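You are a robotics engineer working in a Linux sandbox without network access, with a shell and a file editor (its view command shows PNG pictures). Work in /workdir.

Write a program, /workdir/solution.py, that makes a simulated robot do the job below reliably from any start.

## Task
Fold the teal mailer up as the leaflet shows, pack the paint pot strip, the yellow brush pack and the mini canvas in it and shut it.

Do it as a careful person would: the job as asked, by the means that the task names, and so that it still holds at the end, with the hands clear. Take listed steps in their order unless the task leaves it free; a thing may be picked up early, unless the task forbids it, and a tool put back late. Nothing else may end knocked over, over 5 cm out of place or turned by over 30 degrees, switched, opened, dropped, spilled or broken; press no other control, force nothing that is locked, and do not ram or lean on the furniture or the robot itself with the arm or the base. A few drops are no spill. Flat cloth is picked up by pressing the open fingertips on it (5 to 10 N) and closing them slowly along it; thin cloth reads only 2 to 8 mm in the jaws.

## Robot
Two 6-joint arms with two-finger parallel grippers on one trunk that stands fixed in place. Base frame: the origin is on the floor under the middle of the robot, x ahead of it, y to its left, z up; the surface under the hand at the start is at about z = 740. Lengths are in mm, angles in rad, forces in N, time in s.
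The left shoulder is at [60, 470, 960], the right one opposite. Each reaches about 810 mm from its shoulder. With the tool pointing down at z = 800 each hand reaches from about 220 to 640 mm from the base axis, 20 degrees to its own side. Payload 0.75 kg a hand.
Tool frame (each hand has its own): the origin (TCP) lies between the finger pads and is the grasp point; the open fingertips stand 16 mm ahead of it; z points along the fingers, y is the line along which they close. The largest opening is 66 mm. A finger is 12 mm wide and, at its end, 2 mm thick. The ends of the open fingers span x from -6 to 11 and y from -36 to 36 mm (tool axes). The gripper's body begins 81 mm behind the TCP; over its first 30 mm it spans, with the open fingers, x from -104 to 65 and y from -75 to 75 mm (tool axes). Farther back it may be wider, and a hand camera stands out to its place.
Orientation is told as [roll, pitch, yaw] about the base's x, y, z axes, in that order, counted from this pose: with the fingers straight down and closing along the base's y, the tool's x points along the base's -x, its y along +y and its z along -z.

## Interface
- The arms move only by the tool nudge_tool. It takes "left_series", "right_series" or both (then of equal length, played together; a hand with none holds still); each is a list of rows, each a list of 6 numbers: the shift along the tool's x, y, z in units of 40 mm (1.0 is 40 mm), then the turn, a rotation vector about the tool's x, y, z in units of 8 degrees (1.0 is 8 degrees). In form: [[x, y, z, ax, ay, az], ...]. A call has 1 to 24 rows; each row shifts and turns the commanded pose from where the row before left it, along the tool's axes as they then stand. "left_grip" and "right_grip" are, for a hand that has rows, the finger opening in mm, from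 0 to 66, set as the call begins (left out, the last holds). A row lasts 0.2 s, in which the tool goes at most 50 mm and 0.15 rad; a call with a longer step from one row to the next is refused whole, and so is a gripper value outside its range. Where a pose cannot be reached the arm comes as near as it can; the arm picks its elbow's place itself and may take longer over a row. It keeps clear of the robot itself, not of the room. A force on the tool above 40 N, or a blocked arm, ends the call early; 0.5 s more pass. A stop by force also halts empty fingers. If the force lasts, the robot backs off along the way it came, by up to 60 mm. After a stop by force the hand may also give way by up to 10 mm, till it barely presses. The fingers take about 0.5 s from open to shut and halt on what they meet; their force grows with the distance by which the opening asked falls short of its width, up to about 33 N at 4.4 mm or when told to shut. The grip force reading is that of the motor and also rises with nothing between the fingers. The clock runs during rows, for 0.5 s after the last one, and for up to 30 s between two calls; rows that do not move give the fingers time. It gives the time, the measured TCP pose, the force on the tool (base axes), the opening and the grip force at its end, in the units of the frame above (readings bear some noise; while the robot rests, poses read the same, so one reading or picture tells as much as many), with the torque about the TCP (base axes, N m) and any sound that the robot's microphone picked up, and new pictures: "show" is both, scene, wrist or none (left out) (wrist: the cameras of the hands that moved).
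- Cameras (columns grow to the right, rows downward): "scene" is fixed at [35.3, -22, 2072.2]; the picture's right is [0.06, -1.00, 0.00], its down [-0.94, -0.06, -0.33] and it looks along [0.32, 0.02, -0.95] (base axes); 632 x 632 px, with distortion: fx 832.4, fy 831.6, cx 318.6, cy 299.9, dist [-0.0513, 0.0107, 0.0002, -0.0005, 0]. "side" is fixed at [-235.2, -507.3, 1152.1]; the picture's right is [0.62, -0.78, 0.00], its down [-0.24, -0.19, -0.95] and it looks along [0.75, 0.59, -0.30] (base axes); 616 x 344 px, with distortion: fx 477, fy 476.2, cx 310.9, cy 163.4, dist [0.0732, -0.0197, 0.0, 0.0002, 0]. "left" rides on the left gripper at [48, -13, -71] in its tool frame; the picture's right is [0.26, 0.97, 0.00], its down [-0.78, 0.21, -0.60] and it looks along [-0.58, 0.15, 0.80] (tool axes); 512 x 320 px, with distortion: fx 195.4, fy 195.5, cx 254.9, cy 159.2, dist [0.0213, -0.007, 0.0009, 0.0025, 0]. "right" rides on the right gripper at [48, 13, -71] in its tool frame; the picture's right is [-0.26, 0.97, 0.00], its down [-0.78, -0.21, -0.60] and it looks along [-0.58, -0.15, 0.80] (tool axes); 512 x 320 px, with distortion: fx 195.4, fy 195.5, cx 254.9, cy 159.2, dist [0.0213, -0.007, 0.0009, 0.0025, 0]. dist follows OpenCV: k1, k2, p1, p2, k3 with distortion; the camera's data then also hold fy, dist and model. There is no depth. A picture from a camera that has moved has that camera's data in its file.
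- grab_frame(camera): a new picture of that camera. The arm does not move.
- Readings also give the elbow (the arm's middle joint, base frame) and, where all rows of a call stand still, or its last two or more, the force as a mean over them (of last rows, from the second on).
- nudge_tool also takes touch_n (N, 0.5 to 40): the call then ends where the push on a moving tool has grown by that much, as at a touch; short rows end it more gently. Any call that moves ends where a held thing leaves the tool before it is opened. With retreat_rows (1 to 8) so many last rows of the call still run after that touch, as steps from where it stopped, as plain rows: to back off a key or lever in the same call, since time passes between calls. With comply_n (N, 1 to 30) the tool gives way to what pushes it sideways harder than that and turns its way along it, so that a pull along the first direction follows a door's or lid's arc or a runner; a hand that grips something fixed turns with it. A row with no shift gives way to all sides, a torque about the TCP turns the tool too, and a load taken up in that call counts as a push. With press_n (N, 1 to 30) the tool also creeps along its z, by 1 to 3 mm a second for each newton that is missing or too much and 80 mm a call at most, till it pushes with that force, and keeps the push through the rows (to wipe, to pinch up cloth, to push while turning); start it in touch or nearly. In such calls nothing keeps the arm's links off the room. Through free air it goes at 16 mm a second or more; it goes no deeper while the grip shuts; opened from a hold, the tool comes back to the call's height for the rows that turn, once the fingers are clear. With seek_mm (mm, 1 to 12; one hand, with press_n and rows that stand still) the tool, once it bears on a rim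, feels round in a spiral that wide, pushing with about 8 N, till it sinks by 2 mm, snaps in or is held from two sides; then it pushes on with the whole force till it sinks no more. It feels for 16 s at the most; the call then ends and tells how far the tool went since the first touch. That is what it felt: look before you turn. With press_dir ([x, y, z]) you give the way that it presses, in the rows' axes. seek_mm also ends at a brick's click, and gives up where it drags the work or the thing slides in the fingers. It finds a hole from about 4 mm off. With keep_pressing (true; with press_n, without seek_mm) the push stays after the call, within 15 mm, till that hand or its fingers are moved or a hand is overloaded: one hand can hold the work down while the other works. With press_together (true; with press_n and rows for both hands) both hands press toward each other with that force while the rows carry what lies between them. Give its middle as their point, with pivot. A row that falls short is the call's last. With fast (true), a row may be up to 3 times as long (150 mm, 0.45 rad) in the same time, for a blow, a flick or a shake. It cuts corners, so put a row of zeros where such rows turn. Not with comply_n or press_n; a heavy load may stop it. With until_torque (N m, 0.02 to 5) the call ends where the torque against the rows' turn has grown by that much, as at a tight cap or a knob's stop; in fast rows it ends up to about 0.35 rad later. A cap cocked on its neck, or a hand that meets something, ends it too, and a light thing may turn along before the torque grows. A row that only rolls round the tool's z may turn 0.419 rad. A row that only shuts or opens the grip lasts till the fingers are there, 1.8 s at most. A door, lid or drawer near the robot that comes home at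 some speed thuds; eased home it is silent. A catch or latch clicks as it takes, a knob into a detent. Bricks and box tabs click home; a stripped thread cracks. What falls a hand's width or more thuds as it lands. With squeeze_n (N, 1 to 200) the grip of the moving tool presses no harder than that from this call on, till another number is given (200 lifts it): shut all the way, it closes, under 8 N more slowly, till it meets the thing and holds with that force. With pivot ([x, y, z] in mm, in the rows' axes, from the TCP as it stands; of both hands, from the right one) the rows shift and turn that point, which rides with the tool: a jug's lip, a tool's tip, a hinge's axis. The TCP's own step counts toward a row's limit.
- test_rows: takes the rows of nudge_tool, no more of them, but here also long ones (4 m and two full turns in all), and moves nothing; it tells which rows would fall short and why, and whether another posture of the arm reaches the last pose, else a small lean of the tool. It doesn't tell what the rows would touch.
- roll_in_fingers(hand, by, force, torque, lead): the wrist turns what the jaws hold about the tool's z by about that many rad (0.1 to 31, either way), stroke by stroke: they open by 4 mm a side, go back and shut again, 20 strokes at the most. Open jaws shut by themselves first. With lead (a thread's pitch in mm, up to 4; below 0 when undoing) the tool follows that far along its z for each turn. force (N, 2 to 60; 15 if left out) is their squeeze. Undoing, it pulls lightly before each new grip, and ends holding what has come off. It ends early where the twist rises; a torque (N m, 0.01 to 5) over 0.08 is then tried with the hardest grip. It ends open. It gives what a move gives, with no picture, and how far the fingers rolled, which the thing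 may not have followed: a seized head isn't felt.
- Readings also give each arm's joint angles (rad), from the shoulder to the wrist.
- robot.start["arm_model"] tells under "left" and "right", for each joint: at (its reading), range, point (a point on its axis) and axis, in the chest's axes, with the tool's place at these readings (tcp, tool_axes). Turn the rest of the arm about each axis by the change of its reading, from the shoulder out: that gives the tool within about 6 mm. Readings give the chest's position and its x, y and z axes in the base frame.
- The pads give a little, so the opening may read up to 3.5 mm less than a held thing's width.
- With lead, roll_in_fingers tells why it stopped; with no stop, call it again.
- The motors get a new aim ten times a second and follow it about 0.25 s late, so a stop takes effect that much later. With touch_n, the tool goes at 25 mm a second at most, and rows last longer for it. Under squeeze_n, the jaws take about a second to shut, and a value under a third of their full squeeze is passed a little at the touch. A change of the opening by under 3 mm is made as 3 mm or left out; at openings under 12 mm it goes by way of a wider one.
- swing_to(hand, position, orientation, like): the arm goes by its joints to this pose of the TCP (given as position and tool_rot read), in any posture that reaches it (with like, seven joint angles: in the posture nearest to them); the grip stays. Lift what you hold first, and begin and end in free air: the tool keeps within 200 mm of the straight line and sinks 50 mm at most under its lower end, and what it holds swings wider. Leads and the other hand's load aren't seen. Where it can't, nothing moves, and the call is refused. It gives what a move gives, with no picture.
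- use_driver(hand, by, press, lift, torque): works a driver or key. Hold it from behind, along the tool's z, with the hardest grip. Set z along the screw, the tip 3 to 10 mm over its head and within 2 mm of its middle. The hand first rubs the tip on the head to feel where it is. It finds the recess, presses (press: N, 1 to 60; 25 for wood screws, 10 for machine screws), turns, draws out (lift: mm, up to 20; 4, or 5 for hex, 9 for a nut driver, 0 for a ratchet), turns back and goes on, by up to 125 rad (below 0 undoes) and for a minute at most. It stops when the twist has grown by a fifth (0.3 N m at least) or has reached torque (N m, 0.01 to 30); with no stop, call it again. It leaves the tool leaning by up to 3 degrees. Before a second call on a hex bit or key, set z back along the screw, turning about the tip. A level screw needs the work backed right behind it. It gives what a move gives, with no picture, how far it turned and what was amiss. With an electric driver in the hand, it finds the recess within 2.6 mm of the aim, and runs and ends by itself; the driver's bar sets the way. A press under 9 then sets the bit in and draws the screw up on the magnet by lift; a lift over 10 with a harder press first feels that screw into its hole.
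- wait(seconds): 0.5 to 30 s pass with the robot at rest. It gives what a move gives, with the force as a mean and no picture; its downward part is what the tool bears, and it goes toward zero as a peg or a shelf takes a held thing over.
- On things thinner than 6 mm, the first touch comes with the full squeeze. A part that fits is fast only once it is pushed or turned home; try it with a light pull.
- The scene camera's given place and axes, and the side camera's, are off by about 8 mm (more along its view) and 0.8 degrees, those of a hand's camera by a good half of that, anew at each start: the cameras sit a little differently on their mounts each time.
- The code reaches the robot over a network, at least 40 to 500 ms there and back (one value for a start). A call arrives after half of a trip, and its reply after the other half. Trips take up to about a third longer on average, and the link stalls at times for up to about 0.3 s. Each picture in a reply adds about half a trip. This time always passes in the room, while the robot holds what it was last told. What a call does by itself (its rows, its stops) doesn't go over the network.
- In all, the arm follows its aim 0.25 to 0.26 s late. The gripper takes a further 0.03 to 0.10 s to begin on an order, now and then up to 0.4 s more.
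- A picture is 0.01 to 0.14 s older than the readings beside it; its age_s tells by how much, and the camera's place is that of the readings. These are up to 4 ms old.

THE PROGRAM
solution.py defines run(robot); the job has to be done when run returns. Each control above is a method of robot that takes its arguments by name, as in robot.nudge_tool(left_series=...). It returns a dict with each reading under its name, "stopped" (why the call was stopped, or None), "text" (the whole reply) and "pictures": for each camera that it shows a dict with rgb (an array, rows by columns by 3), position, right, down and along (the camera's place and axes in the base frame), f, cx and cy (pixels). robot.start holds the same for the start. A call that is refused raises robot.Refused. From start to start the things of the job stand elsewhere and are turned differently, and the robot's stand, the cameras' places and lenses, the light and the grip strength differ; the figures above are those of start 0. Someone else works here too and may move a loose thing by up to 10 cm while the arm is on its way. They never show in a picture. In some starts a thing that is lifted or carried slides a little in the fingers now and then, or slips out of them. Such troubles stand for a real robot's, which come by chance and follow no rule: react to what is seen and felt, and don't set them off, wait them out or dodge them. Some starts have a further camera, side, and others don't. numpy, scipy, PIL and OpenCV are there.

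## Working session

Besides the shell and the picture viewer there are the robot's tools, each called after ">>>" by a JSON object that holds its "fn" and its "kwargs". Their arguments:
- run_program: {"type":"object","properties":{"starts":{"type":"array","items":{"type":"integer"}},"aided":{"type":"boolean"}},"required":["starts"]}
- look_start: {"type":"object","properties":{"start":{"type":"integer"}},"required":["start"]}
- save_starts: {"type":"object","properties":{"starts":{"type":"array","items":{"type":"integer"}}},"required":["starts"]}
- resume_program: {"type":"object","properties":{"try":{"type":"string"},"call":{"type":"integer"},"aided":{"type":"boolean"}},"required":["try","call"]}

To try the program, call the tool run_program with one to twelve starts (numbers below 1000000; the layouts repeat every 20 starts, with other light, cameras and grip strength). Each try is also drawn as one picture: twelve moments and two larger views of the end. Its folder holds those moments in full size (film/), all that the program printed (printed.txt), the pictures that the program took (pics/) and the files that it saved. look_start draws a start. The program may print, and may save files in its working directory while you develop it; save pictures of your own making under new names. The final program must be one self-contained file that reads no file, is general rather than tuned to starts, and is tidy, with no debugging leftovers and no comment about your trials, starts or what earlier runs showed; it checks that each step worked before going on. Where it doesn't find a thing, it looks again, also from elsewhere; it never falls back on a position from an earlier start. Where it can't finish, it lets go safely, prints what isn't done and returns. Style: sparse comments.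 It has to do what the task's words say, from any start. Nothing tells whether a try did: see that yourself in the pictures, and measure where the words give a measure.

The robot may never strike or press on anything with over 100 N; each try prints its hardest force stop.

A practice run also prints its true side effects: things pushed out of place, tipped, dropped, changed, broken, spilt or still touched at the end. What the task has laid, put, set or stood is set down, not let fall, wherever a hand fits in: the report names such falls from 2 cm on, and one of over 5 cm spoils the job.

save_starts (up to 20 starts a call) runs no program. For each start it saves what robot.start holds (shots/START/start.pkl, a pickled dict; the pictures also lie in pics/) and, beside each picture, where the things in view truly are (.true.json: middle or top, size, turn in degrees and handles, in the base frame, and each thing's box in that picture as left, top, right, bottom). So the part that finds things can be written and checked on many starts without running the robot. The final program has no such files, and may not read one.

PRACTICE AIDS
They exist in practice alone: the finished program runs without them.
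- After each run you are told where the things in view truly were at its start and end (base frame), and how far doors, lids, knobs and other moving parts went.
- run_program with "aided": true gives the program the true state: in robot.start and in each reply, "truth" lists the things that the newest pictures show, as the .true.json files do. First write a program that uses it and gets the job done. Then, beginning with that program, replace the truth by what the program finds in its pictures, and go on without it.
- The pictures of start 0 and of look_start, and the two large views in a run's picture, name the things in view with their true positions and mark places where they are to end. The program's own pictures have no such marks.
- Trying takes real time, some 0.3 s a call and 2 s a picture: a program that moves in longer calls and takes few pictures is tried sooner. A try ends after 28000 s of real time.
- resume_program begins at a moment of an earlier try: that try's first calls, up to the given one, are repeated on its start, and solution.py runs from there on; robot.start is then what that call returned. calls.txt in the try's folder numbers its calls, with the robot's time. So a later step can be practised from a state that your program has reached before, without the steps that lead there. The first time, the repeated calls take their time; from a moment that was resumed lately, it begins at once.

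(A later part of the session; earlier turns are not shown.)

```bash
mkdir -p /workdir/src; cd /workdir/src; cat > a_core.py <<'EOF'
import cv2
import numpy as np
from scipy.optimize import least_squares
from scipy.spatial.transform import Rotation

TABLE = 740.0
DOWN = np.diag([-1.0, 1.0, -1.0])
TIP = np.array([2.5, 0.0, 16.0])
UPPER, CRANK, FORE, HAND = 300.0, 59.55, 300.0, 199.7
Q_MIN = np.array([-3.0, -1.78, 0.3, -3.0, -1.8, -3.0])
Q_MAX = np.array([3.0, 1.2, 3.05, 3.0, 2.15, 3.0])
STIFFNESS = np.array([43.0, 265.0, 227.0, 10.4, 37.0, 10.4]) * 1000
CAL_SIGMA = np.r_[np.radians([2, 1.5, 1.5, 3, 3, 3]), [9.0] * 3, [7.0] * 3, np.radians([0.7] * 3)]


class Failed(Exception):
    pass


def vec(*a):
    return np.array(a, float)


def norm(v):
    return float(np.linalg.norm(v))


def unit(v):
    return np.asarray(v, float) / (norm(v) + 1e-12)


def expm(w):
    return cv2.Rodrigues(np.asarray(w, float))[0]


def logm(R):
    return Rotation.from_matrix(R).as_rotvec()


def turn(axis, rad):
    c, s = np.cos(rad), np.sin(rad)
    if axis == 0:
        return np.array([[1, 0, 0], [0, c, -s], [0, s, c]])
    if axis == 1:
        return np.array([[c, 0, s], [0, 1, 0], [-s, 0, c]])
    return np.array([[c, -s, 0], [s, c, 0], [0, 0, 1]])


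def rx(deg):
    return turn(0, np.radians(deg))


def ry(deg):
    return turn(1, np.radians(deg))


def rz(deg):
    return turn(2, np.radians(deg))


def chain(side, q):
    """TCP, tool axes, and a point and direction of each joint axis."""
    shoulder = vec(60, 470 * side, 960)
    A = turn(2, -side * q[0])
    B = A @ turn(1, q[1])
    C = B @ turn(1, q[2])
    D = C @ turn(2, -side * q[3])
    E = D @ turn(1, q[4])
    R = E @ turn(2, -side * q[5])
    elbow = shoulder + B @ vec(CRANK, 0, UPPER)
    wrist = elbow + C[:, 2] * FORE
    points = np.array([shoulder, shoulder, elbow, wrist, wrist, wrist])
    axes = np.array([-side * A[:, 2], A[:, 1], B[:, 1], -side * C[:, 2], D[:, 1], -side * E[:, 2]])
    return wrist + R[:, 2] * HAND, R, points, axes


def inverse(side, p, R, near):
    """Joint angles for a TCP pose, or None beyond reach."""
    w = p - R[:, 2] * HAND - vec(60, 470 * side, 960)
    upper, crank = np.hypot(UPPER, CRANK), np.arctan2(CRANK, UPPER)
    c = (w @ w - upper ** 2 - FORE ** 2) / (2 * upper * FORE)
    if abs(c) > 1:
        return None
    bend = np.arccos(c)
    q0 = -side * np.arctan2(w[1], w[0])
    q1 = np.arctan2(np.hypot(w[0], w[1]), w[2]) - np.arctan2(FORE * np.sin(bend), upper + FORE * c) - crank
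    N = (turn(2, -side * q0) @ turn(1, q1 + bend + crank)).T @ R
    options = [vec(q0, q1, bend + crank, -side * np.arctan2(f * N[1, 2], f * N[0, 2]),
                   f * np.arccos(np.clip(N[2, 2], -1, 1)), -side * np.arctan2(f * N[2, 1], -f * N[2, 0]))
               for f in (1, -1)]
    for q in options:
        q[[3, 5]] = near[[3, 5]] + (q[[3, 5]] - near[[3, 5]] + np.pi) % (2 * np.pi) - np.pi
    return min(options, key=lambda q: np.abs(q - near).sum())


class Pose:
    """Place of the fingertips' middle, tool axes, and the force that the tips are to exert."""

    def __init__(self, p, R, force=(0, 0, 0)):
        self.p, self.R, self.force = vec(*p), R, vec(*force)

    def shifted(self, d):
        return Pose(self.p + d, self.R, self.force)

    def pushing(self, force):
        return Pose(self.p, self.R, force)

    def toward(self, other, t):
        return Pose(self.p + (other.p - self.p) * t, self.R @ expm(logm(self.R.T @ other.R) * t),
                    self.force + (other.force - self.force) * t)


class Arm:
    """One arm, with its calibration (joint zeros, shoulder shift, camera mount) and its friction."""

    def __init__(self, name, start):
        self.name, self.side = name, 1 if name == 'left' else -1
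        self.cal = np.zeros(15)
        self.lag = np.zeros((2, 6))
        self.read(start)
        p, R = chain(self.side, self.q)[:2]
        picture = start['pictures'][name]
        self.mount = R.T @ (picture['position'] - p), R.T @ camera_axes(picture)
        self.restart(self.q)

    def read(self, reply):
        self.joints = np.array(reply[self.name + '_joint angles'])
        R = Rotation.from_euler('xyz', reply[self.name + '_tool_rot']).as_matrix() @ DOWN
        coarse = np.delete(self.joints, 2)
        q = inverse(self.side, vec(*reply[self.name + '_position']), R, coarse)
        self.q = q if q is not None and np.abs(q - coarse).max() < 0.01 else coarse
        self.width = reply[self.name + '_width']
        self.felt = vec(*reply.get(self.name + '_mean force', reply[self.name + '_contact_force']))

    def restart(self, command):
        self.command, self.aim, self.way = command, self.q, np.zeros(6)
        self.goal = self.pose()

    def pose(self, q=None, cal=None):
        cal = self.cal if cal is None else cal
        p, R = chain(self.side, (self.q if q is None else q) + cal[:6])[:2]
        return Pose(p + cal[6:9] + R @ TIP, R)

    def solve(self, pose, near=None):
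        near = self.q if near is None else near
        q = inverse(self.side, pose.p - pose.R @ TIP - self.cal[6:9], pose.R, near + self.cal[:6])
        if q is None or np.any(q - self.cal[:6] < Q_MIN) or np.any(q - self.cal[:6] > Q_MAX):
            return None
        return q - self.cal[:6]

    def camera_pose(self, q, cal=None):
        cal = self.cal if cal is None else cal
        tool = self.pose(q, cal)
        return tool.p + tool.R @ (self.mount[0] + cal[9:12] - TIP), tool.R @ expm(cal[12:]) @ self.mount[1]

    def joints_of(self, picture):
        R = camera_axes(picture) @ self.mount[1].T
        q = inverse(self.side, picture['position'] - R @ self.mount[0], R, self.q)
        return self.q if q is None else q

    def row_to(self, pose, near):
        """The row that leads to a pose, with the joints' friction and give allowed for."""
        q = self.solve(pose, near)
        if q is None:
            raise Failed('a pose is out of the %s arm\'s reach' % self.name)
        p, R, points, axes = chain(self.side, q)
        aim = q + np.cross(axes, p + R @ TIP - points) @ pose.force / STIFFNESS
        moved = np.abs(aim - self.aim) > 4e-4
        self.way = np.where(moved, np.sign(aim - self.aim), self.way)
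        self.aim = np.where(moved, aim, self.aim)
        lever = lambda c: np.hypot(*(c - points[1])[:2])
        load = 0.00981 * (0.4 * lever(points[2]) + 0.55 * lever((points[2] + points[3]) / 2)
                          + 0.75 * lever(p - R[:, 2] * 115))
        lag = self.way * [0.31, 0.68 + 0.1 * (load - 6), 0.40, 0.15, 0.14, 0.26]
        lag[1] -= 0.25 * (load - 4.7)
        command = aim + np.radians(lag) + np.where(self.way > 0, self.lag[1], self.lag[0]) * np.abs(self.way)
        p0, R0 = chain(self.side, self.command)[:2]
        p1, R1 = chain(self.side, command)[:2]
        self.command = command
        return q, np.r_[R0.T @ (p1 - p0) / 40, logm(R0.T @ R1) / np.radians(8)].tolist()

    def learn(self):
        """After a free move: what is left of the error is friction."""
        error = np.clip(self.aim - self.q, -0.006, 0.006)
        for k, way in enumerate((-1, 1)):
            self.lag[k] = np.clip(self.lag[k] + 0.8 * error * (self.way == way), -0.012, 0.012)
        self.aim = np.where(error * self.way < -7e-4, self.q, self.aim)


def camera_axes(picture):
    u, _, vt = np.linalg.svd(np.array([picture['right'], picture['down'], picture['along']]).T)
    return u @ vt


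class Rig:
    """Moves both arms along paths that are given in true space."""

    def __init__(self, robot):
        self.robot = robot
        self.left, self.right = Arm('left', robot.start), Arm('right', robot.start)
        self.arms = self.left, self.right
        self.heard = ''

    def call(self, name, **args):
        reply = getattr(self.robot, name)(**args)
        if 'left_position' in reply:
            for arm in self.arms:
                arm.read(reply)
        self.heard += ' '.join(line for line in reply['text'].splitlines() if 'sound' in line.lower())
        return reply

    def swing(self, arm, pose):
        """Sets the command outright, so that it is known exactly."""
        q = arm.q if pose is None else arm.solve(pose)
        p, R = chain(arm.side, q)[:2]
        self.call('swing_to', hand=arm.name, position=p.tolist(), like=np.insert(q, 2, 0).tolist(),
                  orientation=Rotation.from_matrix(R @ DOWN).as_euler('xyz').tolist())
        arm.restart(q)

    def move(self, paths, step=25.0, grip=None, free=False, hold=1, **args):
        """Plays the paths (lists of poses) together. Returns the last reply."""
        paths = {arm: [arm.goal] + (path if isinstance(path, list) else [path]) for arm, path in paths.items()}
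        poses = {arm: [] for arm in paths}
        for k in range(1, max(map(len, paths.values()))):
            legs = {arm: (path[min(k - 1, len(path) - 1)], path[min(k, len(path) - 1)]) for arm, path in paths.items()}
            n = int(np.ceil(max(max(1, norm(b.p - a.p) / step, norm(b.force - a.force) / 5,
                                    norm(logm(a.R.T @ b.R)) / min(0.1, step * 0.012)) for a, b in legs.values())))
            for arm, (a, b) in legs.items():
                poses[arm] += [a.toward(b, (i + 1) / n) for i in range(n)]
        for arm in paths:
            q = arm.q
            for pose in poses[arm]:
                q = arm.solve(pose, q)
                if q is None:
                    raise Failed('a pose is out of the %s arm\'s reach' % arm.name)
            poses[arm] += poses[arm][-1:] * hold
        for arm, opening in (grip or {}).items():
            args[arm.name + '_grip'] = float(opening)
        show = args.pop('show', None)
        total = len(poses[arm])
        for first in range(0, total, 24):
            rows = {}
            for arm in paths:
                q, rows[arm.name + '_series'] = arm.q, []
                for arm.goal in poses[arm][first:first + 24]:
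                    q, row = arm.row_to(arm.goal, q)
                    rows[arm.name + '_series'].append(row)
            if show and first + 24 >= total:
                rows['show'] = show
            reply = self.call('nudge_tool', **rows, **args)
            if reply['stopped']:
                for arm in paths:
                    arm.restart(arm.q)
                return reply
        for arm in paths:
            if free is True or free is arm:
                arm.learn()
        return reply

    def reach(self, paths, tolerance=1.0, **args):
        """A move through free air that is corrected until the tips are in place."""
        reply = self.move(paths, free=True, **args)
        for _ in range(3):
            off = {arm: arm.goal for arm in paths if norm(arm.goal.p - arm.pose().p) > tolerance}
            if not off or reply['stopped']:
                break
            reply = self.move(off, free=True)
        return reply
EOF
cat > b_vision.py <<'EOF'


CARD = 2.7
HALF_OUTLINE = [(-110, 0), (-113, 7), (-120, 10), (-120, 101), (-117.8, 102), (-116, 133), (-102, 157), (-67, 157),
                (-61.5, 155), (-61.5, 163), (-58, 164), (-55, 226.7), (55, 226.7), (58, 164), (61.5, 163),
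                (61.5, 155), (67, 157), (102, 157), (116, 133), (118, 102), (122, 95), (125, 100), (129, 107.5),
                (136, 117), (148, 127.5), (172, 141.5), (216, 141.5), (233, 94), (240.5, 93), (241, 88), (274, 88),
                (283, 85.5), (289.5, 79), (292, 70), (292, 0)]
OUTLINE = np.array(HALF_OUTLINE + [(u, -v) for u, v in HALF_OUTLINE[-2:0:-1]], float)


class View:
    """A picture with the best known pose of its camera."""

    def __init__(self, picture, place, axes):
        self.lens = {k: picture[k] for k in ('f', 'cx', 'cy')}
        self.lens.update(fy=picture.get('fy', picture['f']), dist=picture.get('dist', np.zeros(5)))
        self.c, self.R = place, axes
        self.rgb = cv2.GaussianBlur(picture['rgb'].astype(np.float32), (0, 0), 0.7)
        red, green = self.rgb[..., 0], self.rgb[..., 1]
        self.teal = (green - red) / (green + red + 20)
        self.light = self.rgb.mean(2)

    def project(self, points, nudge=None):
        c, R = (self.c, self.R) if nudge is None else (self.c + nudge[:3], expm(nudge[3:]) @ self.R)
        X = (points - c) @ R
        depth = np.maximum(X[..., 2], 1)
        x, y = X[..., 0] / depth, X[..., 1] / depth
        k1, k2, p1, p2, k3 = self.lens['dist']
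        r2 = np.minimum(x * x + y * y, 3.2)
        g = 1 + r2 * (k1 + r2 * (k2 + r2 * k3))
        return np.stack([self.lens['f'] * (x * g + 2 * p1 * x * y + p2 * (r2 + 2 * x * x)) + self.lens['cx'],
                         self.lens['fy'] * (y * g + p1 * (r2 + 2 * y * y) + 2 * p2 * x * y) + self.lens['cy']], -1)

    def depth(self, points):
        return (points - self.c) @ self.R[:, 2]

    def nudge(self, d):
        self.c, self.R = self.c + d[:3], expm(d[3:]) @ self.R

    def from_above(self, image, middle, half, res, z):
        """The image as it lies on the level z: rows run along x, columns along y."""
        ticks = np.arange(-half, half + 1e-6, res)
        x, y = np.meshgrid(middle[0] + ticks, middle[1] + ticks, indexing='ij')
        points = np.stack([x, y, np.full_like(x, z)], -1)
        pixels = np.where(self.depth(points)[..., None] > 20, self.project(points), -9)
        return sample(image, pixels)


def sample(image, pixels):
    pixels = pixels.astype(np.float32)
    return cv2.remap(image, pixels[..., 0], pixels[..., 1], cv2.INTER_LINEAR, borderValue=(np.nan,) * 4)


def along_polygon(corners, spacing):
    """Points on a polygon's sides, and the sides' directions."""
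    points, ways = [], []
    for a, b in zip(corners, np.roll(corners, -1, 0)):
        n = int(norm(b - a) / spacing)
        points += [a + (b - a) * (i + 0.5) / n for i in range(n)]
        ways += [unit(b - a)] * n
    return np.array(points), np.array(ways)


def on_table(place, points):
    """From the mailer's frame (x, y, yaw in degrees) to the base frame."""
    return vec(place[0], place[1], TABLE) + points @ rz(place[2]).T


def search_blank(view, middle, half, yaws):
    """Coarse place of the flat blank, by matching its shape."""
    res = 5.0
    teal = view.from_above(view.teal, middle, half, res, TABLE + CARD)
    light = view.from_above(view.light, middle, half, res, TABLE + CARD)
    card = teal > 0.15
    if card.sum() < 500:
        return None
    score = card.astype(np.float32) - ((teal < -0.03) & (light > np.median(light[card])))
    pad, best = 66, (0, None)
    score = np.pad(score, pad)
    for yaw in yaws:
        shape = np.zeros((2 * pad + 1,) * 2, np.uint8)
        corners = OUTLINE @ rz(yaw)[:2, :2].T / res + pad
        cv2.fillPoly(shape, [np.round(corners[:, ::-1] * 16).astype(np.int32)], 1, shift=4)
        match = cv2.matchTemplate(score, shape.astype(np.float32), cv2.TM_CCORR)
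        i, j = np.unravel_index(match.argmax(), match.shape)
        if match[i, j] > best[0]:
            best = match[i, j], vec(middle[0] - half + i * res, middle[1] - half + j * res, yaw)
    return best[1] if best[0] > 0.6 * card.sum() else None


def outline_edges(view, points, ways, outward, radius):
    """Where teal ends and something lighter begins, looked for across each model edge."""
    at = view.project(points)
    t = view.project(points + ways) - at
    normal = np.c_[-t[:, 1], t[:, 0]] / (np.linalg.norm(t, axis=1)[:, None] + 1e-9)
    normal *= np.sign(np.sum(normal * (view.project(points + outward) - at), 1))[:, None]
    d = np.arange(-radius - 3, radius + 3.01, 0.5)
    lines = at[:, None] + normal[:, None] * d[None, :, None]
    teal, light = sample(view.teal, lines), sample(view.light, lines)
    fall = teal[:, 4:-8] - teal[:, 8:-4]
    ok = (teal[:, :-12] > 0.15) & (teal[:, 12:] < 0) & (light[:, 12:] > 0.8 * light[:, :-12]) & np.isfinite(fall)
    score = np.where(ok, fall, 0) * (1 - 0.3 * (d[6:-6] / radius) ** 2)
    k, i = score.argmax(1), np.arange(len(at))
    good = (score[i, k] > 0.08) & (view.depth(points) > 20) & (k > 0) & (k < score.shape[1] - 1)
    k = np.clip(k, 1, score.shape[1] - 2)
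    a, b, c = score[i, k - 1], score[i, k], score[i, k + 1]
    offset = d[6:-6][k] + 0.25 * np.clip((c - a) / (2 * b - a - c + 1e-9), -1, 1)
    return good, at + normal * offset[:, None], normal


def fit_camera_to_blank(view, place, radii=(16, 11, 7, 4, 3, 3)):
    """Moves the view's camera till the blank's outline fits. Returns the fit's information matrix."""
    flat, ways = along_polygon(OUTLINE, 4)
    points = on_table(place, np.c_[flat, np.full(len(flat), CARD)])
    ways = np.c_[ways, np.zeros(len(ways))] @ rz(place[2]).T
    outward = np.cross([0, 0, 1.0], ways)
    scale = vec(1, 1, 1, 0.005, 0.005, 0.005)
    for radius in radii:
        good, target, normal = outline_edges(view, points, ways, outward, radius)
        if good.sum() < 50:
            return None
        damping = 0.3 if radius > 8 else 0.02
        fit = least_squares(lambda x: np.r_[np.sum((view.project(points[good], x * scale) - target[good])
                                                   * normal[good], 1), x * damping],
                            np.zeros(6), loss='cauchy', f_scale=max(0.5, radius / 5))
        view.nudge(fit.x * scale)
    if np.median(np.abs(fit.fun[:-6])) > 0.5:
        return None
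    J = fit.jac / scale
    return J.T @ J


def sight_blank(view, place, half=450, spread=9):
    """The camera's pose in the blank's frame and the weight of that measurement, or None."""
    found = search_blank(view, place, half, place[2] + np.arange(-spread, spread + 1, 3))
    if found is None:
        return None
    information = fit_camera_to_blank(view, found)
    if information is None:
        return None
    M = rz(found[2])
    frame = np.kron(np.eye(2), M)
    floor = np.diag(np.r_[[0.7] * 3, np.radians([0.2] * 3)] ** 2)
    covariance = frame.T @ np.linalg.inv(information) @ frame * 4 + floor
    return (M.T @ (view.c - vec(found[0], found[1], TABLE)), M.T @ view.R,
            np.linalg.inv(np.linalg.cholesky(covariance)), found)


def sight_error(sight, c, R, place):
    M = rz(place[2])
    return sight[2] @ np.r_[M.T @ (c - vec(place[0], place[1], TABLE)) - sight[0], logm(M.T @ R @ sight[1].T)]
EOF
cat > c_job.py <<'EOF'


def tool(lean_u=0, lean_v=0, spin=0):
    """Tool axes: the hand leans toward +u and +v by these angles, and is spun about its fingers."""
    lean = vec(-lean_v, lean_u, 0)
    return expm(np.radians(lean)) @ rz(spin) @ DOWN


class Job(Rig):
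    def __init__(self, robot):
        super().__init__(robot)
        self.scene_fix = np.zeros(6)
        self.place = None

    def view_of(self, name, picture):
        if name == 'scene':
            view = View(picture, picture['position'], camera_axes(picture))
            view.nudge(self.scene_fix)
            return view
        arm = self.left if name == 'left' else self.right
        q = arm.joints_of(picture)
        view = View(picture, *arm.camera_pose(q))
        view.q = q
        return view

    def look(self, name):
        return self.view_of(name, self.call('grab_frame', camera=name)['pictures'][name])

    def parked(self, arm):
        return Pose((130, 190 * arm.side, 1000), tool(spin=-70 * arm.side))

    def calibrate(self):
        """Finds both arms' errors, the scene camera's and the blank's place from views of the blank."""
        stations = [(330, 170, 940, 0, 10, -20), (400, 130, 860, -20, 0, 20), (330, 150, 830, 10, 45, -70),
                    (430, 170, 850, 0, 20, -125), (340, 120, 820, 0, 0, -60), (330, 130, 820, -25, 30, 30),
                    (400, 140, 840, -15, 50, -20), (330, 130, 850, 20, 15, -100)]
        for _ in range(3):
            before = self.sight_from_scene()
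            self.place = before[1][3]
            sights = []
            for x, y, z, lean_u, lean_v, spin in stations:
                poses = {arm: Pose((x, y * arm.side, z), tool(lean_u, lean_v * arm.side, spin * arm.side))
                         for arm in self.arms}
                pictures = self.move(poses, step=35, free=True, hold=2, show='wrist')['pictures']
                for arm in self.arms:
                    view = self.view_of(arm.name, pictures[arm.name])
                    sight = sight_blank(view, self.place + vec(0, 0, 0))
                    if sight is not None:
                        sights.append((arm, view.q, sight))
                self.solve_calibration(before, sights)
            self.move({arm: [arm.goal.shifted((0, 40 * arm.side, 100)), self.parked(arm)] for arm in self.arms},
                      step=35, free=True)
            after = self.sight_from_scene()
            self.sights = sights
            if norm(after[1][3] - before[1][3]) < 9 and min(sum(s[0] is arm for s in sights) for arm in self.arms) > 4:
                return
        raise Failed('the hand cameras could not be matched to the blank')

    def sight_from_scene(self):
        for _ in range(3):
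            picture = self.call('grab_frame', camera='scene')['pictures']['scene']
            sight = sight_blank(self.view_of('scene', picture), vec(320, 0, 0), half=500, spread=66)
            if sight is not None:
                return (picture['position'], camera_axes(picture)), sight
        raise Failed('no flat mailer in sight')

    def solve_calibration(self, scene, sights):
        sigma = np.r_[CAL_SIGMA, CAL_SIGMA, [10.0] * 3, np.radians([0.8] * 3), 100, 100, 20]
        mean = np.r_[np.zeros(36), self.place]
        (c, R), scene_sight = scene

        def errors(z):
            x = mean + z * sigma
            cal = {self.left: x[:15], self.right: x[15:30]}
            out = [sight_error(sight, *arm.camera_pose(q, cal[arm]), x[36:]) for arm, q, sight in sights]
            out = [e / (1 + e @ e / 40) ** 0.25 for e in out]
            return np.concatenate([z, sight_error(scene_sight, c + x[30:33], expm(x[33:36]) @ R, x[36:])] + out)

        now = np.r_[self.left.cal, self.right.cal, self.scene_fix, self.place]
        fit = least_squares(errors, (now - mean) / sigma, method='lm', xtol=1e-4, ftol=1e-4)
        x = mean + fit.x * sigma
        self.left.cal, self.right.cal, self.scene_fix, self.place = x[:15], x[15:30], x[30:36], x[36:]
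        self.misfit = np.linalg.norm(fit.fun[39:].reshape(-1, 6), axis=1)
        for arm in self.arms:
            arm.goal = arm.pose(arm.aim)
EOF
cat > dbg.py <<'EOF'


import pickle, time, base64, zlib, traceback
np.set_printoptions(precision=1, suppress=True, linewidth=220)
REF = {'teal mailer': (0, 0), 'back wall': (91.1, 0), 'front wall': (-90.9, 0), 'lid': (180.4, 0), 'tuck flap': (266, 0)}
for _n, _s in (('left', 1), ('right', -1)):
    REF.update({_n + ' back ear': (89.7, _s * 127.3), _n + ' front ear': (-89.7, _s * 127.3), _n + ' inner wall': (0, _s * 198.35), _n + ' outer wall': (0, _s * 133), _n + ' wall top': (0, _s * 165.8), _n + ' lid wing': (181.7, _s * 113.8)})


class Dbg(Job):
    def __init__(s, robot):
        s.n = 0; s.T = {}; s.fresh = set(); s.log = []; s.lines = []; s.pics = []; s.npic = 0; s.fix = None; s.verbose = True
        super().__init__(robot)
        s.note(robot.start)

    def note(s, r):
        for t in r.get('truth', []): s.T[t['name'].replace('teal mailer ', '')] = t
        s.fresh = {t['name'].replace('teal mailer ', '') for t in r.get('truth', [])}

    def call(s, name, **args):
        h = s.heard
        r = super().call(name, **args); s.n += 1; s.note(r); s.reply = r
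        if r['stopped']: s.say('STOP', r['stopped'], '|', r['text'].split('t: ')[0][:200].replace('\n', ' '))
        if s.heard != h: s.say('SOUND', s.heard[len(h):])
        s.log.append(dict(n=s.n, name=name, t=r.get('t'), **{a.name: dict(q=a.q, aim=a.aim, cmd=a.command, way=a.way, felt=a.felt, mom=r.get(a.name + '_moment'), w=a.width, goal=(a.goal.p, a.goal.R, a.goal.force), cal=a.cal) for a in s.arms}, truth=r.get('truth'), pictures=r.get('pictures') or None, scene_fix=s.scene_fix, place=s.place))
        return r

    def say(s, *a):
        line = '%d ' % s.n + ' '.join(str(x) for x in a); s.lines.append(line)
        if s.verbose: print(line)

    def true_place(s):
        if s.fix is None or all(abs(s.T[n].get('now', 0)) < 1 for n in s.fresh):
            names = [n for n in s.fresh if n in REF]
            a = np.array([complex(*REF[n]) for n in names]); b = np.array([complex(*s.T[n]['centre'][:2]) for n in names])
            r = np.sum((b - b.mean()) * np.conj(a - a.mean())); r /= abs(r); o = b.mean() - r * a.mean()
            p = vec(o.real, o.imag, np.degrees(np.angle(r)))
        else:
            m = s.T['teal mailer']; p = vec(*m['centre'][:2], (m['yaw'] + 270) % 360 - 180)
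        if s.fix is None:
            dy = s.place[2] - p[2]; s.fix = vec(*(s.place[:2] - rz(dy)[:2, :2] @ p[:2]), dy)
        return vec(*(rz(s.fix[2])[:2, :2] @ p[:2] + s.fix[:2]), p[2] + s.fix[2])

    def angles(s):
        if not s.T: return ''
        ab = lambda n: ''.join(w[0] for w in n.split()) if ' ' in n else n
        m = s.T['teal mailer']; d = s.true_place() - s.place
        return 'box %s t%s z%d ' % (np.r_[rz(-s.place[2])[:2, :2] @ d[:2], d[2]], m['tilt'], m['centre'][2] - 741) + ' '.join('%s=%.0f' % (ab(n), s.T[n]['now']) for n in sorted(s.fresh) if abs(s.T[n].get('now', 0)) > 1.4)

    def rep(s, tag, *arms):
        M = rz(s.place[2]); o = tag + ' '
        for a in arms:
            p = a.pose().p
            o += '%s %s e%s F%s w%.0f | ' % (a.name[0].upper(), M.T @ (p - vec(*s.place[:2], TABLE)), M.T @ (p - a.goal.p), np.round(M.T @ a.felt).astype(int), a.width)
        s.say(o + s.angles())

    def snap(s, *cams):
        fr = set()
        for c in cams:
            s.call('grab_frame', camera=c); fr |= s.fresh
        s.fresh = fr
        s.say('snap', s.angles())

    def save(s):
        pickle.dump(s.log, open('log.pkl', 'wb')); open('lines.txt', 'w').write('\n'.join(s.lines) + '\n')

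    def checkpoint(s, tag):
        skip = ('robot', 'log', 'lines', 'pics', 'left', 'right', 'arms', 'reply', 'sights')
        plain = lambda a: {k: ((v.p, v.R, v.force) if isinstance(v, Pose) else v) for k, v in a.__dict__.items()}
        d = dict(job={k: v for k, v in s.__dict__.items() if k not in skip}, left=plain(s.left), right=plain(s.right))
        open('state_%s.txt' % tag, 'w').write('STATE = %r\n' % base64.b64encode(zlib.compress(pickle.dumps(d))).decode())
        s.say('checkpoint', tag)

    @classmethod
    def restore(cls, robot, state):
        d = pickle.loads(zlib.decompress(base64.b64decode(state)))
        s = cls.__new__(cls); s.__dict__.update(d['job']); s.robot = robot; s.log = []; s.lines = []
        for h in ('left', 'right'):
            a = Arm.__new__(Arm); a.__dict__.update(d[h]); a.goal = Pose(*a.goal); setattr(s, h, a)
        s.arms = s.left, s.right
        return s


STATE = None
def run(robot):
    j = Dbg.restore(robot, STATE) if STATE else Dbg(robot)
    try:
        experiment(j)
    except Exception:
        j.say(traceback.format_exc()[-700:])
    j.save()
EOF
cat > /workdir/dev/x1.py <<'EOF'
def experiment(j):
    L, R = j.arms
    for a in j.arms: j.swing(a, j.parked(a))
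    t0 = time.process_time()
    j.calibrate()
    j.say('cpu', time.process_time() - t0, 'n', len(j.sights), 'misfit', j.misfit, 'place', j.place, 'true', j.true_place(), 'fix', j.fix)
    for a in j.arms: j.say(np.degrees(a.cal[:6]), a.cal[6:12], np.degrees(a.cal[12:]), 'lag', np.degrees(a.lag).ravel() * 10)
    j.checkpoint('cal')
    P = lambda p, R, F=(0, 0, 0): Pose(on_table(j.place, vec(*p)), rz(j.place[2]) @ R, rz(j.place[2]) @ vec(*F))
    for a in j.arms:
        s = a.side
        Rt = tool(0, 20 * s, -60 * s)
        j.move({a: P((60, 60 * s, 120), Rt)}, grip={a: 0}, free=True); j.rep('up', a)
        for u, v in ((60, 60), (150, 30)):
            j.move({a: P((u, v * s, 12), Rt)}, free=True); j.rep('near', a)
            j.move({a: a.goal}, free=True); j.rep('again', a)
            j.call('wait', seconds=5); j.rep('wait', a)
            j.move({a: P((u, v * s, 2.7), Rt, (0, 0, -5))}, step=4, hold=2); j.rep('5N', a)
            j.move({a: P((u, v * s, 2.7), Rt, (0, 0, -20))}, step=4, hold=2); j.rep('20N', a)
            j.move({a: P((u, v * s, 40), Rt)}, free=True)
        j.move({a: [P((60, 60 * s, 150), Rt), j.parked(a)]}, free=True)
EOF
cat > /workdir/dev/mk <<'EOF'
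#!/bin/bash
# mk experiment [statefile]
cd /workdir; cat src/[a-c]_*.py $(ls src/[d-h]_*.py 2>/dev/null) src/dbg.py dev/$1.py $2 > solution.py; python3 -c "import ast;ast.parse(open('/workdir/solution.py').read())"
EOF
chmod +x /workdir/dev/mk; /workdir/dev/mk x1; cd /workdir; cat > /tmp/t.py <<'EOF'
exec(open('/workdir/solution.py').read())
import json,glob
class Rb: pass
for st in range(0,20):
    rb=Rb(); rb.start=pickle.load(open(f'/workdir/shots/{st}/start.pkl','rb'))
    rb.start['truth']=sum((json.load(open(f))['things'] for f in glob.glob(f'/workdir/shots/{st}/pics/*.true.json')),[])
    j=Dbg(rb); t=time.time()
    s=sight_blank(j.view_of('scene',rb.start['pictures']['scene']),vec(320,0,0),500,66); t=time.time()-t
    j.place=s[3]; j.true_place(); o=[]
    for h in ('left','right'):
        w=sight_blank(j.view_of(h,rb.start['pictures'][h]),j.place); o.append(None if w is None else w[3]-j.place)
    print(st,s[3],j.fix,o,round(t,2))
stations = [(330, 170, 940, 0, 10, -20), (400, 130, 860, -20, 0, 20), (330, 150, 830, 10, 45, -70),
                    (430, 170, 850, 0, 20, -125), (340, 120, 820, 0, 0, -60), (330, 130, 820, -25, 30, 30),
                    (400, 140, 840, -15, 50, -20), (330, 130, 850, 20, 15, -100)]
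a=j.left
print(np.degrees(a.solve(j.parked(a))))
for x,y,z,lu,lv,sp in stations: 
    q=a.solve(Pose((x,y,z),tool(lu,lv,sp))); print(None if q is None else np.degrees(q))
EOF
python3 /tmp/t.py
```

```text
0 [365.  30.  -6.] [  2.  -13.5   0.5] [array([-25., -10.,   0.]), array([10., 15.,  0.])] 0.12
1 [265. -35.   0.] [-9.  -0.6 -1.2] [array([15., -5.,  0.]), array([25., 25., -3.])] 0.11
2 [335. 115.  33.] [ 6.4  4.7 -0.3] [array([ 0., 10.,  0.]), array([-40.,   5.,   0.])] 0.1
3 [250.   0.  15.] [-15.2 -26.7   1.2] [array([15., 40., -3.]), array([25., 45., -3.])] 0.11
4 [330.  50.  27.] [1.9 6.5 0.1] [array([-10., -20.,   0.]), array([  0., -30.,  -3.])] 0.11
5 [320.  55.  12.] [-8.7 11.2 -0.4] [array([ 25., -15.,   3.]), array([ 25., -10.,  -3.])] 0.1Traceback (most recent call last):
  File "/tmp/t.py", line 9, in <module>
    j.place=s[3]; j.true_place(); o=[]
            ~^^^
TypeError: 'NoneType' object is not subscriptable
```

```bash
cd /workdir; python3 - <<'EOF'
s=open('src/b_vision.py').read()
s=s.replace("""    information = fit_camera_to_blank(view, found)
    if information is None:
        return None
""","""    c, R = view.c, view.R
    information = fit_camera_to_blank(view, found)
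    if information is None:
        return None
    rays = (on_table(found, np.array([[0, 0, 0], [0, 99, 0], [0, -99, 0]])) - view.c) @ view.R @ R.T
    middle, a, b = c + rays * (TABLE - c[2]) / rays[:, 2:]
    seen = vec(middle[0], middle[1], np.degrees(np.arctan2(b[0] - a[0], a[1] - b[1])))
""").replace("np.linalg.inv(np.linalg.cholesky(covariance)), found)","np.linalg.inv(np.linalg.cholesky(covariance)), seen)")
open('src/b_vision.py','w').write(s)
EOF
dev/mk x1; cat > /tmp/t2.py <<'EOF'
exec(open('/workdir/solution.py').read())
class Rb: pass
for st in range(20):
    rb=Rb(); rb.start=pickle.load(open(f'/workdir/shots/{st}/start.pkl','rb'))
    j=Dbg(rb); v=j.view_of('scene',rb.start['pictures']['scene'])
    f=search_blank(v,vec(320,0,0),500,np.arange(-66,67,3))
    t=v.teal; print(st,f,np.round(np.percentile(t[t>.1],[5,50,95])*100), (t>.15).sum(), None if f is None else fit_camera_to_blank(v,f) is not None)
EOF
python3 /tmp/t2.py
```

```text
0 [365.  30.  -6.] [18. 34. 39.] 39989 True
1 [265. -35.   0.] [21. 37. 43.] 44879 True
2 [335. 115.  33.] [18. 39. 46.] 26443 True
3 [250.   0.  15.] [15. 40. 46.] 28687 True
4 [330.  50.  27.] [19. 34. 40.] 33580 True
5 [320.  55.  12.] [18. 35. 41.] 33843 True
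6 [310. 180. -21.] [16. 40. 46.] 22011 False
7 [310. -80.  -3.] [18. 39. 44.] 36663 True
8 [265.  95.  15.] [17. 41. 47.] 19427 True
9 [290. -80.  33.] [18. 35. 41.] 35278 True
10 [285.  20.  -3.] [20. 38. 45.] 51031 True
11 [370. -75. -27.] [17. 37. 42.] 25078 True
12 [ 275. -120.   -9.] [18. 38. 44.] 30083 True
13 [315. -20.   9.] [19. 38. 43.] 35955 True
14 [335.  20.  27.] [17. 36. 41.] 24501 True
15 [255. -45.   6.] [19. 37. 43.] 32644 True
16 [350. -30.  -3.] [19. 38. 44.] 31143 True
17 [350. 100. -24.] [15. 35. 40.] 24732 True
18 [275.  -5.   3.] [16. 40. 46.] 35446 True
19 [340. -45.  18.] [16. 37. 44.] 15511 True
```

```bash
cd /workdir; cat > /tmp/t2.py <<'EOF'
exec(open('/workdir/solution.py').read())
import json,glob
class Rb: pass
st=6
rb=Rb(); rb.start=pickle.load(open(f'/workdir/shots/{st}/start.pkl','rb'))
print([t for f in glob.glob(f'/workdir/shots/{st}/pics/*.true.json') for t in json.load(open(f))['things'] if t['name']=='teal mailer'][:1])
j=Dbg(rb); v=j.view_of('scene',rb.start['pictures']['scene'])
f=search_blank(v,vec(320,0,0),500,np.arange(-66,67,3))
im=rb.start['pictures']['scene']['rgb'][...,::-1].copy()
for p in v.project(on_table(f,np.c_[along_polygon(OUTLINE,4)[0],np.zeros(len(along_polygon(OUTLINE,4)[0]))])): cv2.circle(im,tuple(int(x) for x in p),1,(0,0,255),-1)
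cv2.imwrite('tmp/m.png',np.hstack([im,np.dstack([np.clip(v.teal*600,0,255).astype(np.uint8)]*3)]))
EOF
python3 /tmp/t2.py
```

```text
[{'name': 'teal mailer', 'centre': [323.0, 116.0, 741.0], 'size': [206.0, 123.0, 3.0], 'yaw': -97.0, 'tilt': 0, 'foot_top_z': [740.0, 743.0], 'box': [190, 164, 260, 218]}]
```

View /workdir/tmp/m.png

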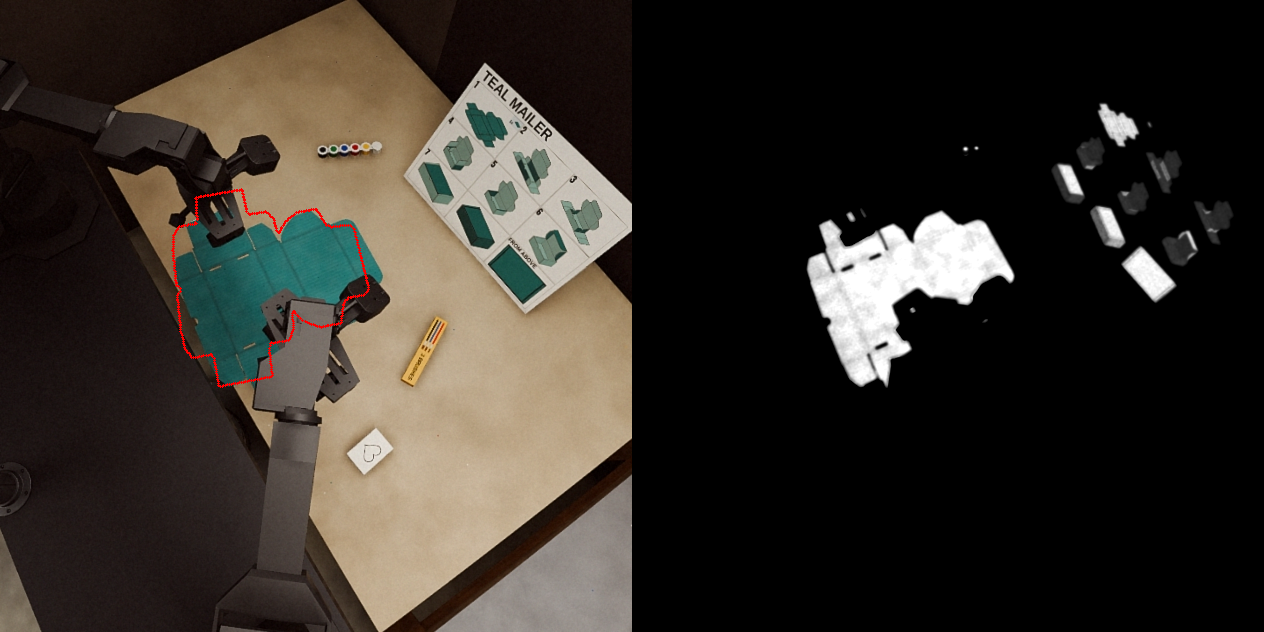

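```bash
cd /workdir; cat >> /tmp/t2.py <<'EOF'
im=rb.start['pictures']['scene']['rgb'][...,::-1].copy()
f=vec(323,116,-7)
for p in v.project(on_table(f,np.c_[along_polygon(OUTLINE,4)[0],np.zeros(len(along_polygon(OUTLINE,4)[0]))])): cv2.circle(im,tuple(int(x) for x in p),1,(0,0,255),-1)
t=v.from_above(v.teal,vec(320,0),500,5.,742)
cv2.imwrite('tmp/m.png',np.hstack([im,cv2.resize(np.dstack([np.clip(np.nan_to_num(t)*600,0,255).astype(np.uint8)]*3),(632,632))]))
print(v.c,v.R)
EOF
python3 /tmp/t2.py
```

```text
[{'name': 'teal mailer', 'centre': [323.0, 116.0, 741.0], 'size': [206.0, 123.0, 3.0], 'yaw': -97.0, 'tilt': 0, 'foot_top_z': [740.0, 743.0], 'box': [190, 164, 260, 218]}]
[ 252.  -275.2 1746.1] [[ 0.8 -0.5  0.2]
 [-0.5 -0.8  0.3]
 [-0.  -0.3 -0.9]]
```

View /workdir/tmp/m.png

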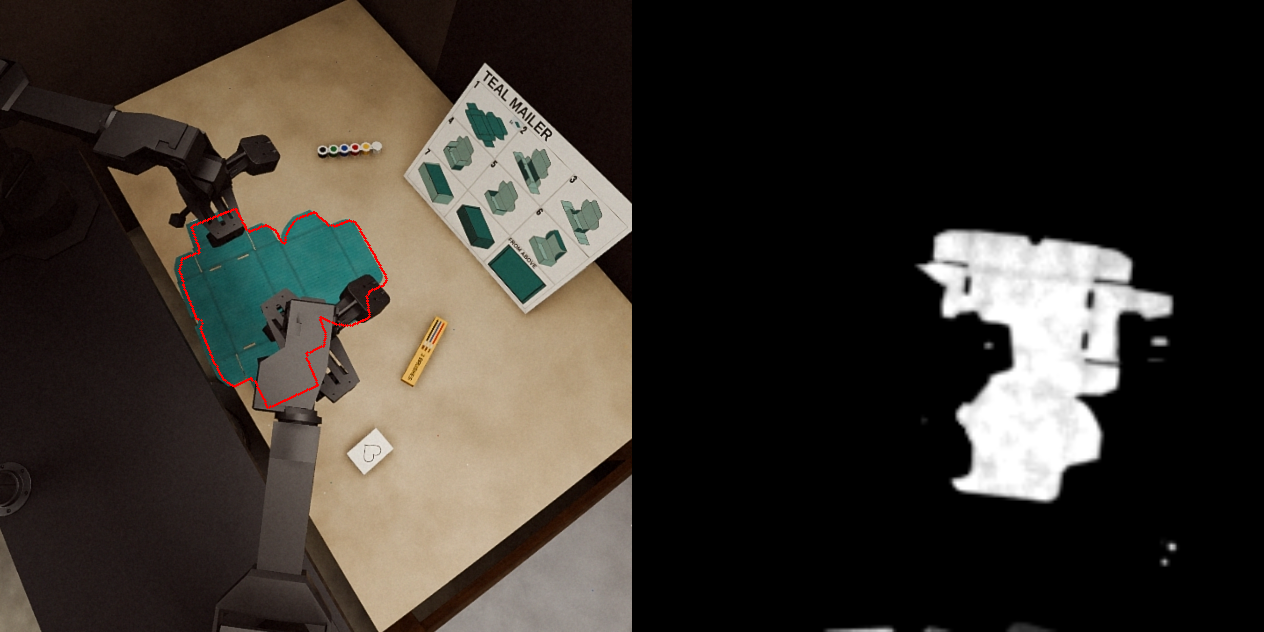

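```bash
cd /workdir; sed -i 's/score = card.astype(np.float32) - ((teal < -0.03) \& (light > np.median(light\[card\])))/score = np.float32(card - 0.5 * ((teal < -0.03) \& (light > 1.4 * np.median(light[card]))))/' src/b_vision.py; dev/mk x1; python3 /tmp/t.py
```

```text
0 [365.5  32.5  -6.5] [ 2.1 -7.9 -0. ] [array([-24.9,  -8.1,  -0.1]), array([3.5, 8.4, 1.9])] 0.12
1 [267.4 -35.1   1.6] [-7.5 -8.2  0.3] [array([13.4, -3.5, -1.5]), array([24.4, 21.6, -3.2])] 0.11
2 [338.7 113.3  33.3] [10.8  1.2  0. ] [array([-4.9,  8. , -1.1]), array([-41.9,  15.1,  -3.2])] 0.13
3 [248.2   2.2  14.2] [-17.4 -21.    0.5] [array([16.9, 37.6, -2. ]), array([22.3, 38.8, -1.4])] 0.11
4 [329.1  48.3  26.2] [ 0.5  9.1 -0.7] [array([ -6.6, -15.1,   0.5]), array([  0.5, -35.3,   0.1])] 0.11
5 [321.9  54.1  12.4] [-6.6  8.1 -0. ] [array([ 19.8, -11.2,   1.5]), array([25.1, -8.7, -4.2])] 0.1
6 [315.2 123.8  -7. ] [-7.3  5.5  0.5] [array([-10.3, -20.4,   1.2]), array([ 30.1, -29.4,  -5.3])] 0.09
7 [308.2 -80.1  -3.3] [ -4.6 -19.    0.7] [array([ 0.2, 48.1, -1.5]), array([31.2, 17.4, -4.3])] 0.1
8 [264.6  99.4  14. ] [-17.4  -5.4  -0.7] [array([21.7, 18.3, -1.5]), array([23.8, 11.8,  2. ])] 0.1
9 [288.5 -77.9  32.7] [-10.8  -9.9  -1.1] [array([ 6.2,  5.9, -0. ]), array([19.4, 11.8,  0.7])] 0.12
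10 [285.7  13.6  -1.5] [-0.2  0.4  0.6] [array([  2.4, -18.8,  -0.3]), array([  1.5, -19.3,  -0.2])] 0.11
11 [369.  -76.6 -27.9] [14.6 24.1 -0.9] [array([-17.1,  -7.1,   1. ]), array([-21.7,  -2.6,   2.4])] 0.12
12 [ 278.  -116.4   -9.8] [ -5.4 -15.3   0.2] [array([ 1.4, 13. , -5.6]), array([ 9. , 10. , -2.2])] 0.11
13 [316.5 -19.    7.7] [ 9.6  5.3 -0.4] [array([-3.4, 19.5, -2.9]), array([-27.3,   3.2,   4.1])] 0.11
14 [335.6  20.3  26.3] [ -3.6 -11.2  -0.7] [array([-10.3,  24.8,   1.9]), array([ 2.8, 32.3, -1. ])] 0.1
15 [257.  -43.6   5.8] [ 4.9 10.8 -0.2] [array([  8., -12.,   1.]), array([-15.7,  -1. ,   2.6])] 0.11
16 [349.8 -29.1  -2.8] [ -0.7 -11.8   0.4] [array([ 8.3, 26.6, -3.6]), array([ -4.5, -15.1,  -0.5])] 0.12
17 [349.6 101.1 -24.5] [11.4  2.2 -0.1] [array([-24.8, -22. ,   0.6]), array([ -8.3, -16.4,  -1.8])] 0.1
18 [275.2  -2.2   3.4] [-20.8   0.9   0. ] [array([28.4, -2.5,  2.9]), array([47.8,  9.4, -4.7])] 0.1
19 [340.4 -44.8  16.7] [-2.2  8.9  0.4] [array([  1.2, -17.6,  -1.9]), array([  7.8, -25.9,  -0.4])] 0.12
[ 75.9 -12.1 111.7   0.   80.4   5.9]
[ 44.    6.9 102.1   8.   64.2  21. ]
[ 51.6  23.1  96.8 -20.7  49.3  83.7]
[ 29.2  21.3 120.8  69.1  47.6 -94.7]
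[  31.8   24.2   97.1   22.3   50.  -106.4]
[51.4 28.7 93.3  0.  58.  -8.6]
[ 51.7  14.1 131.9  10.6  -5.1  70.8]
[ 29.7  21.2 123.5 -78.4 -33.8  99.1]
[ 40.   27.1  93.7  26.4  67.6 -72. ]
```

```bash
cd /workdir; sed -i 's/(330, 130, 820, -25, 30, 30)/(340, 130, 820, -20, 0, 15)/; s/(400, 140, 840, -15, 50, -20)/(400, 140, 840, 15, 50, -20)/' src/c_job.py; dev/mk x1
```

```text
(no output)
```

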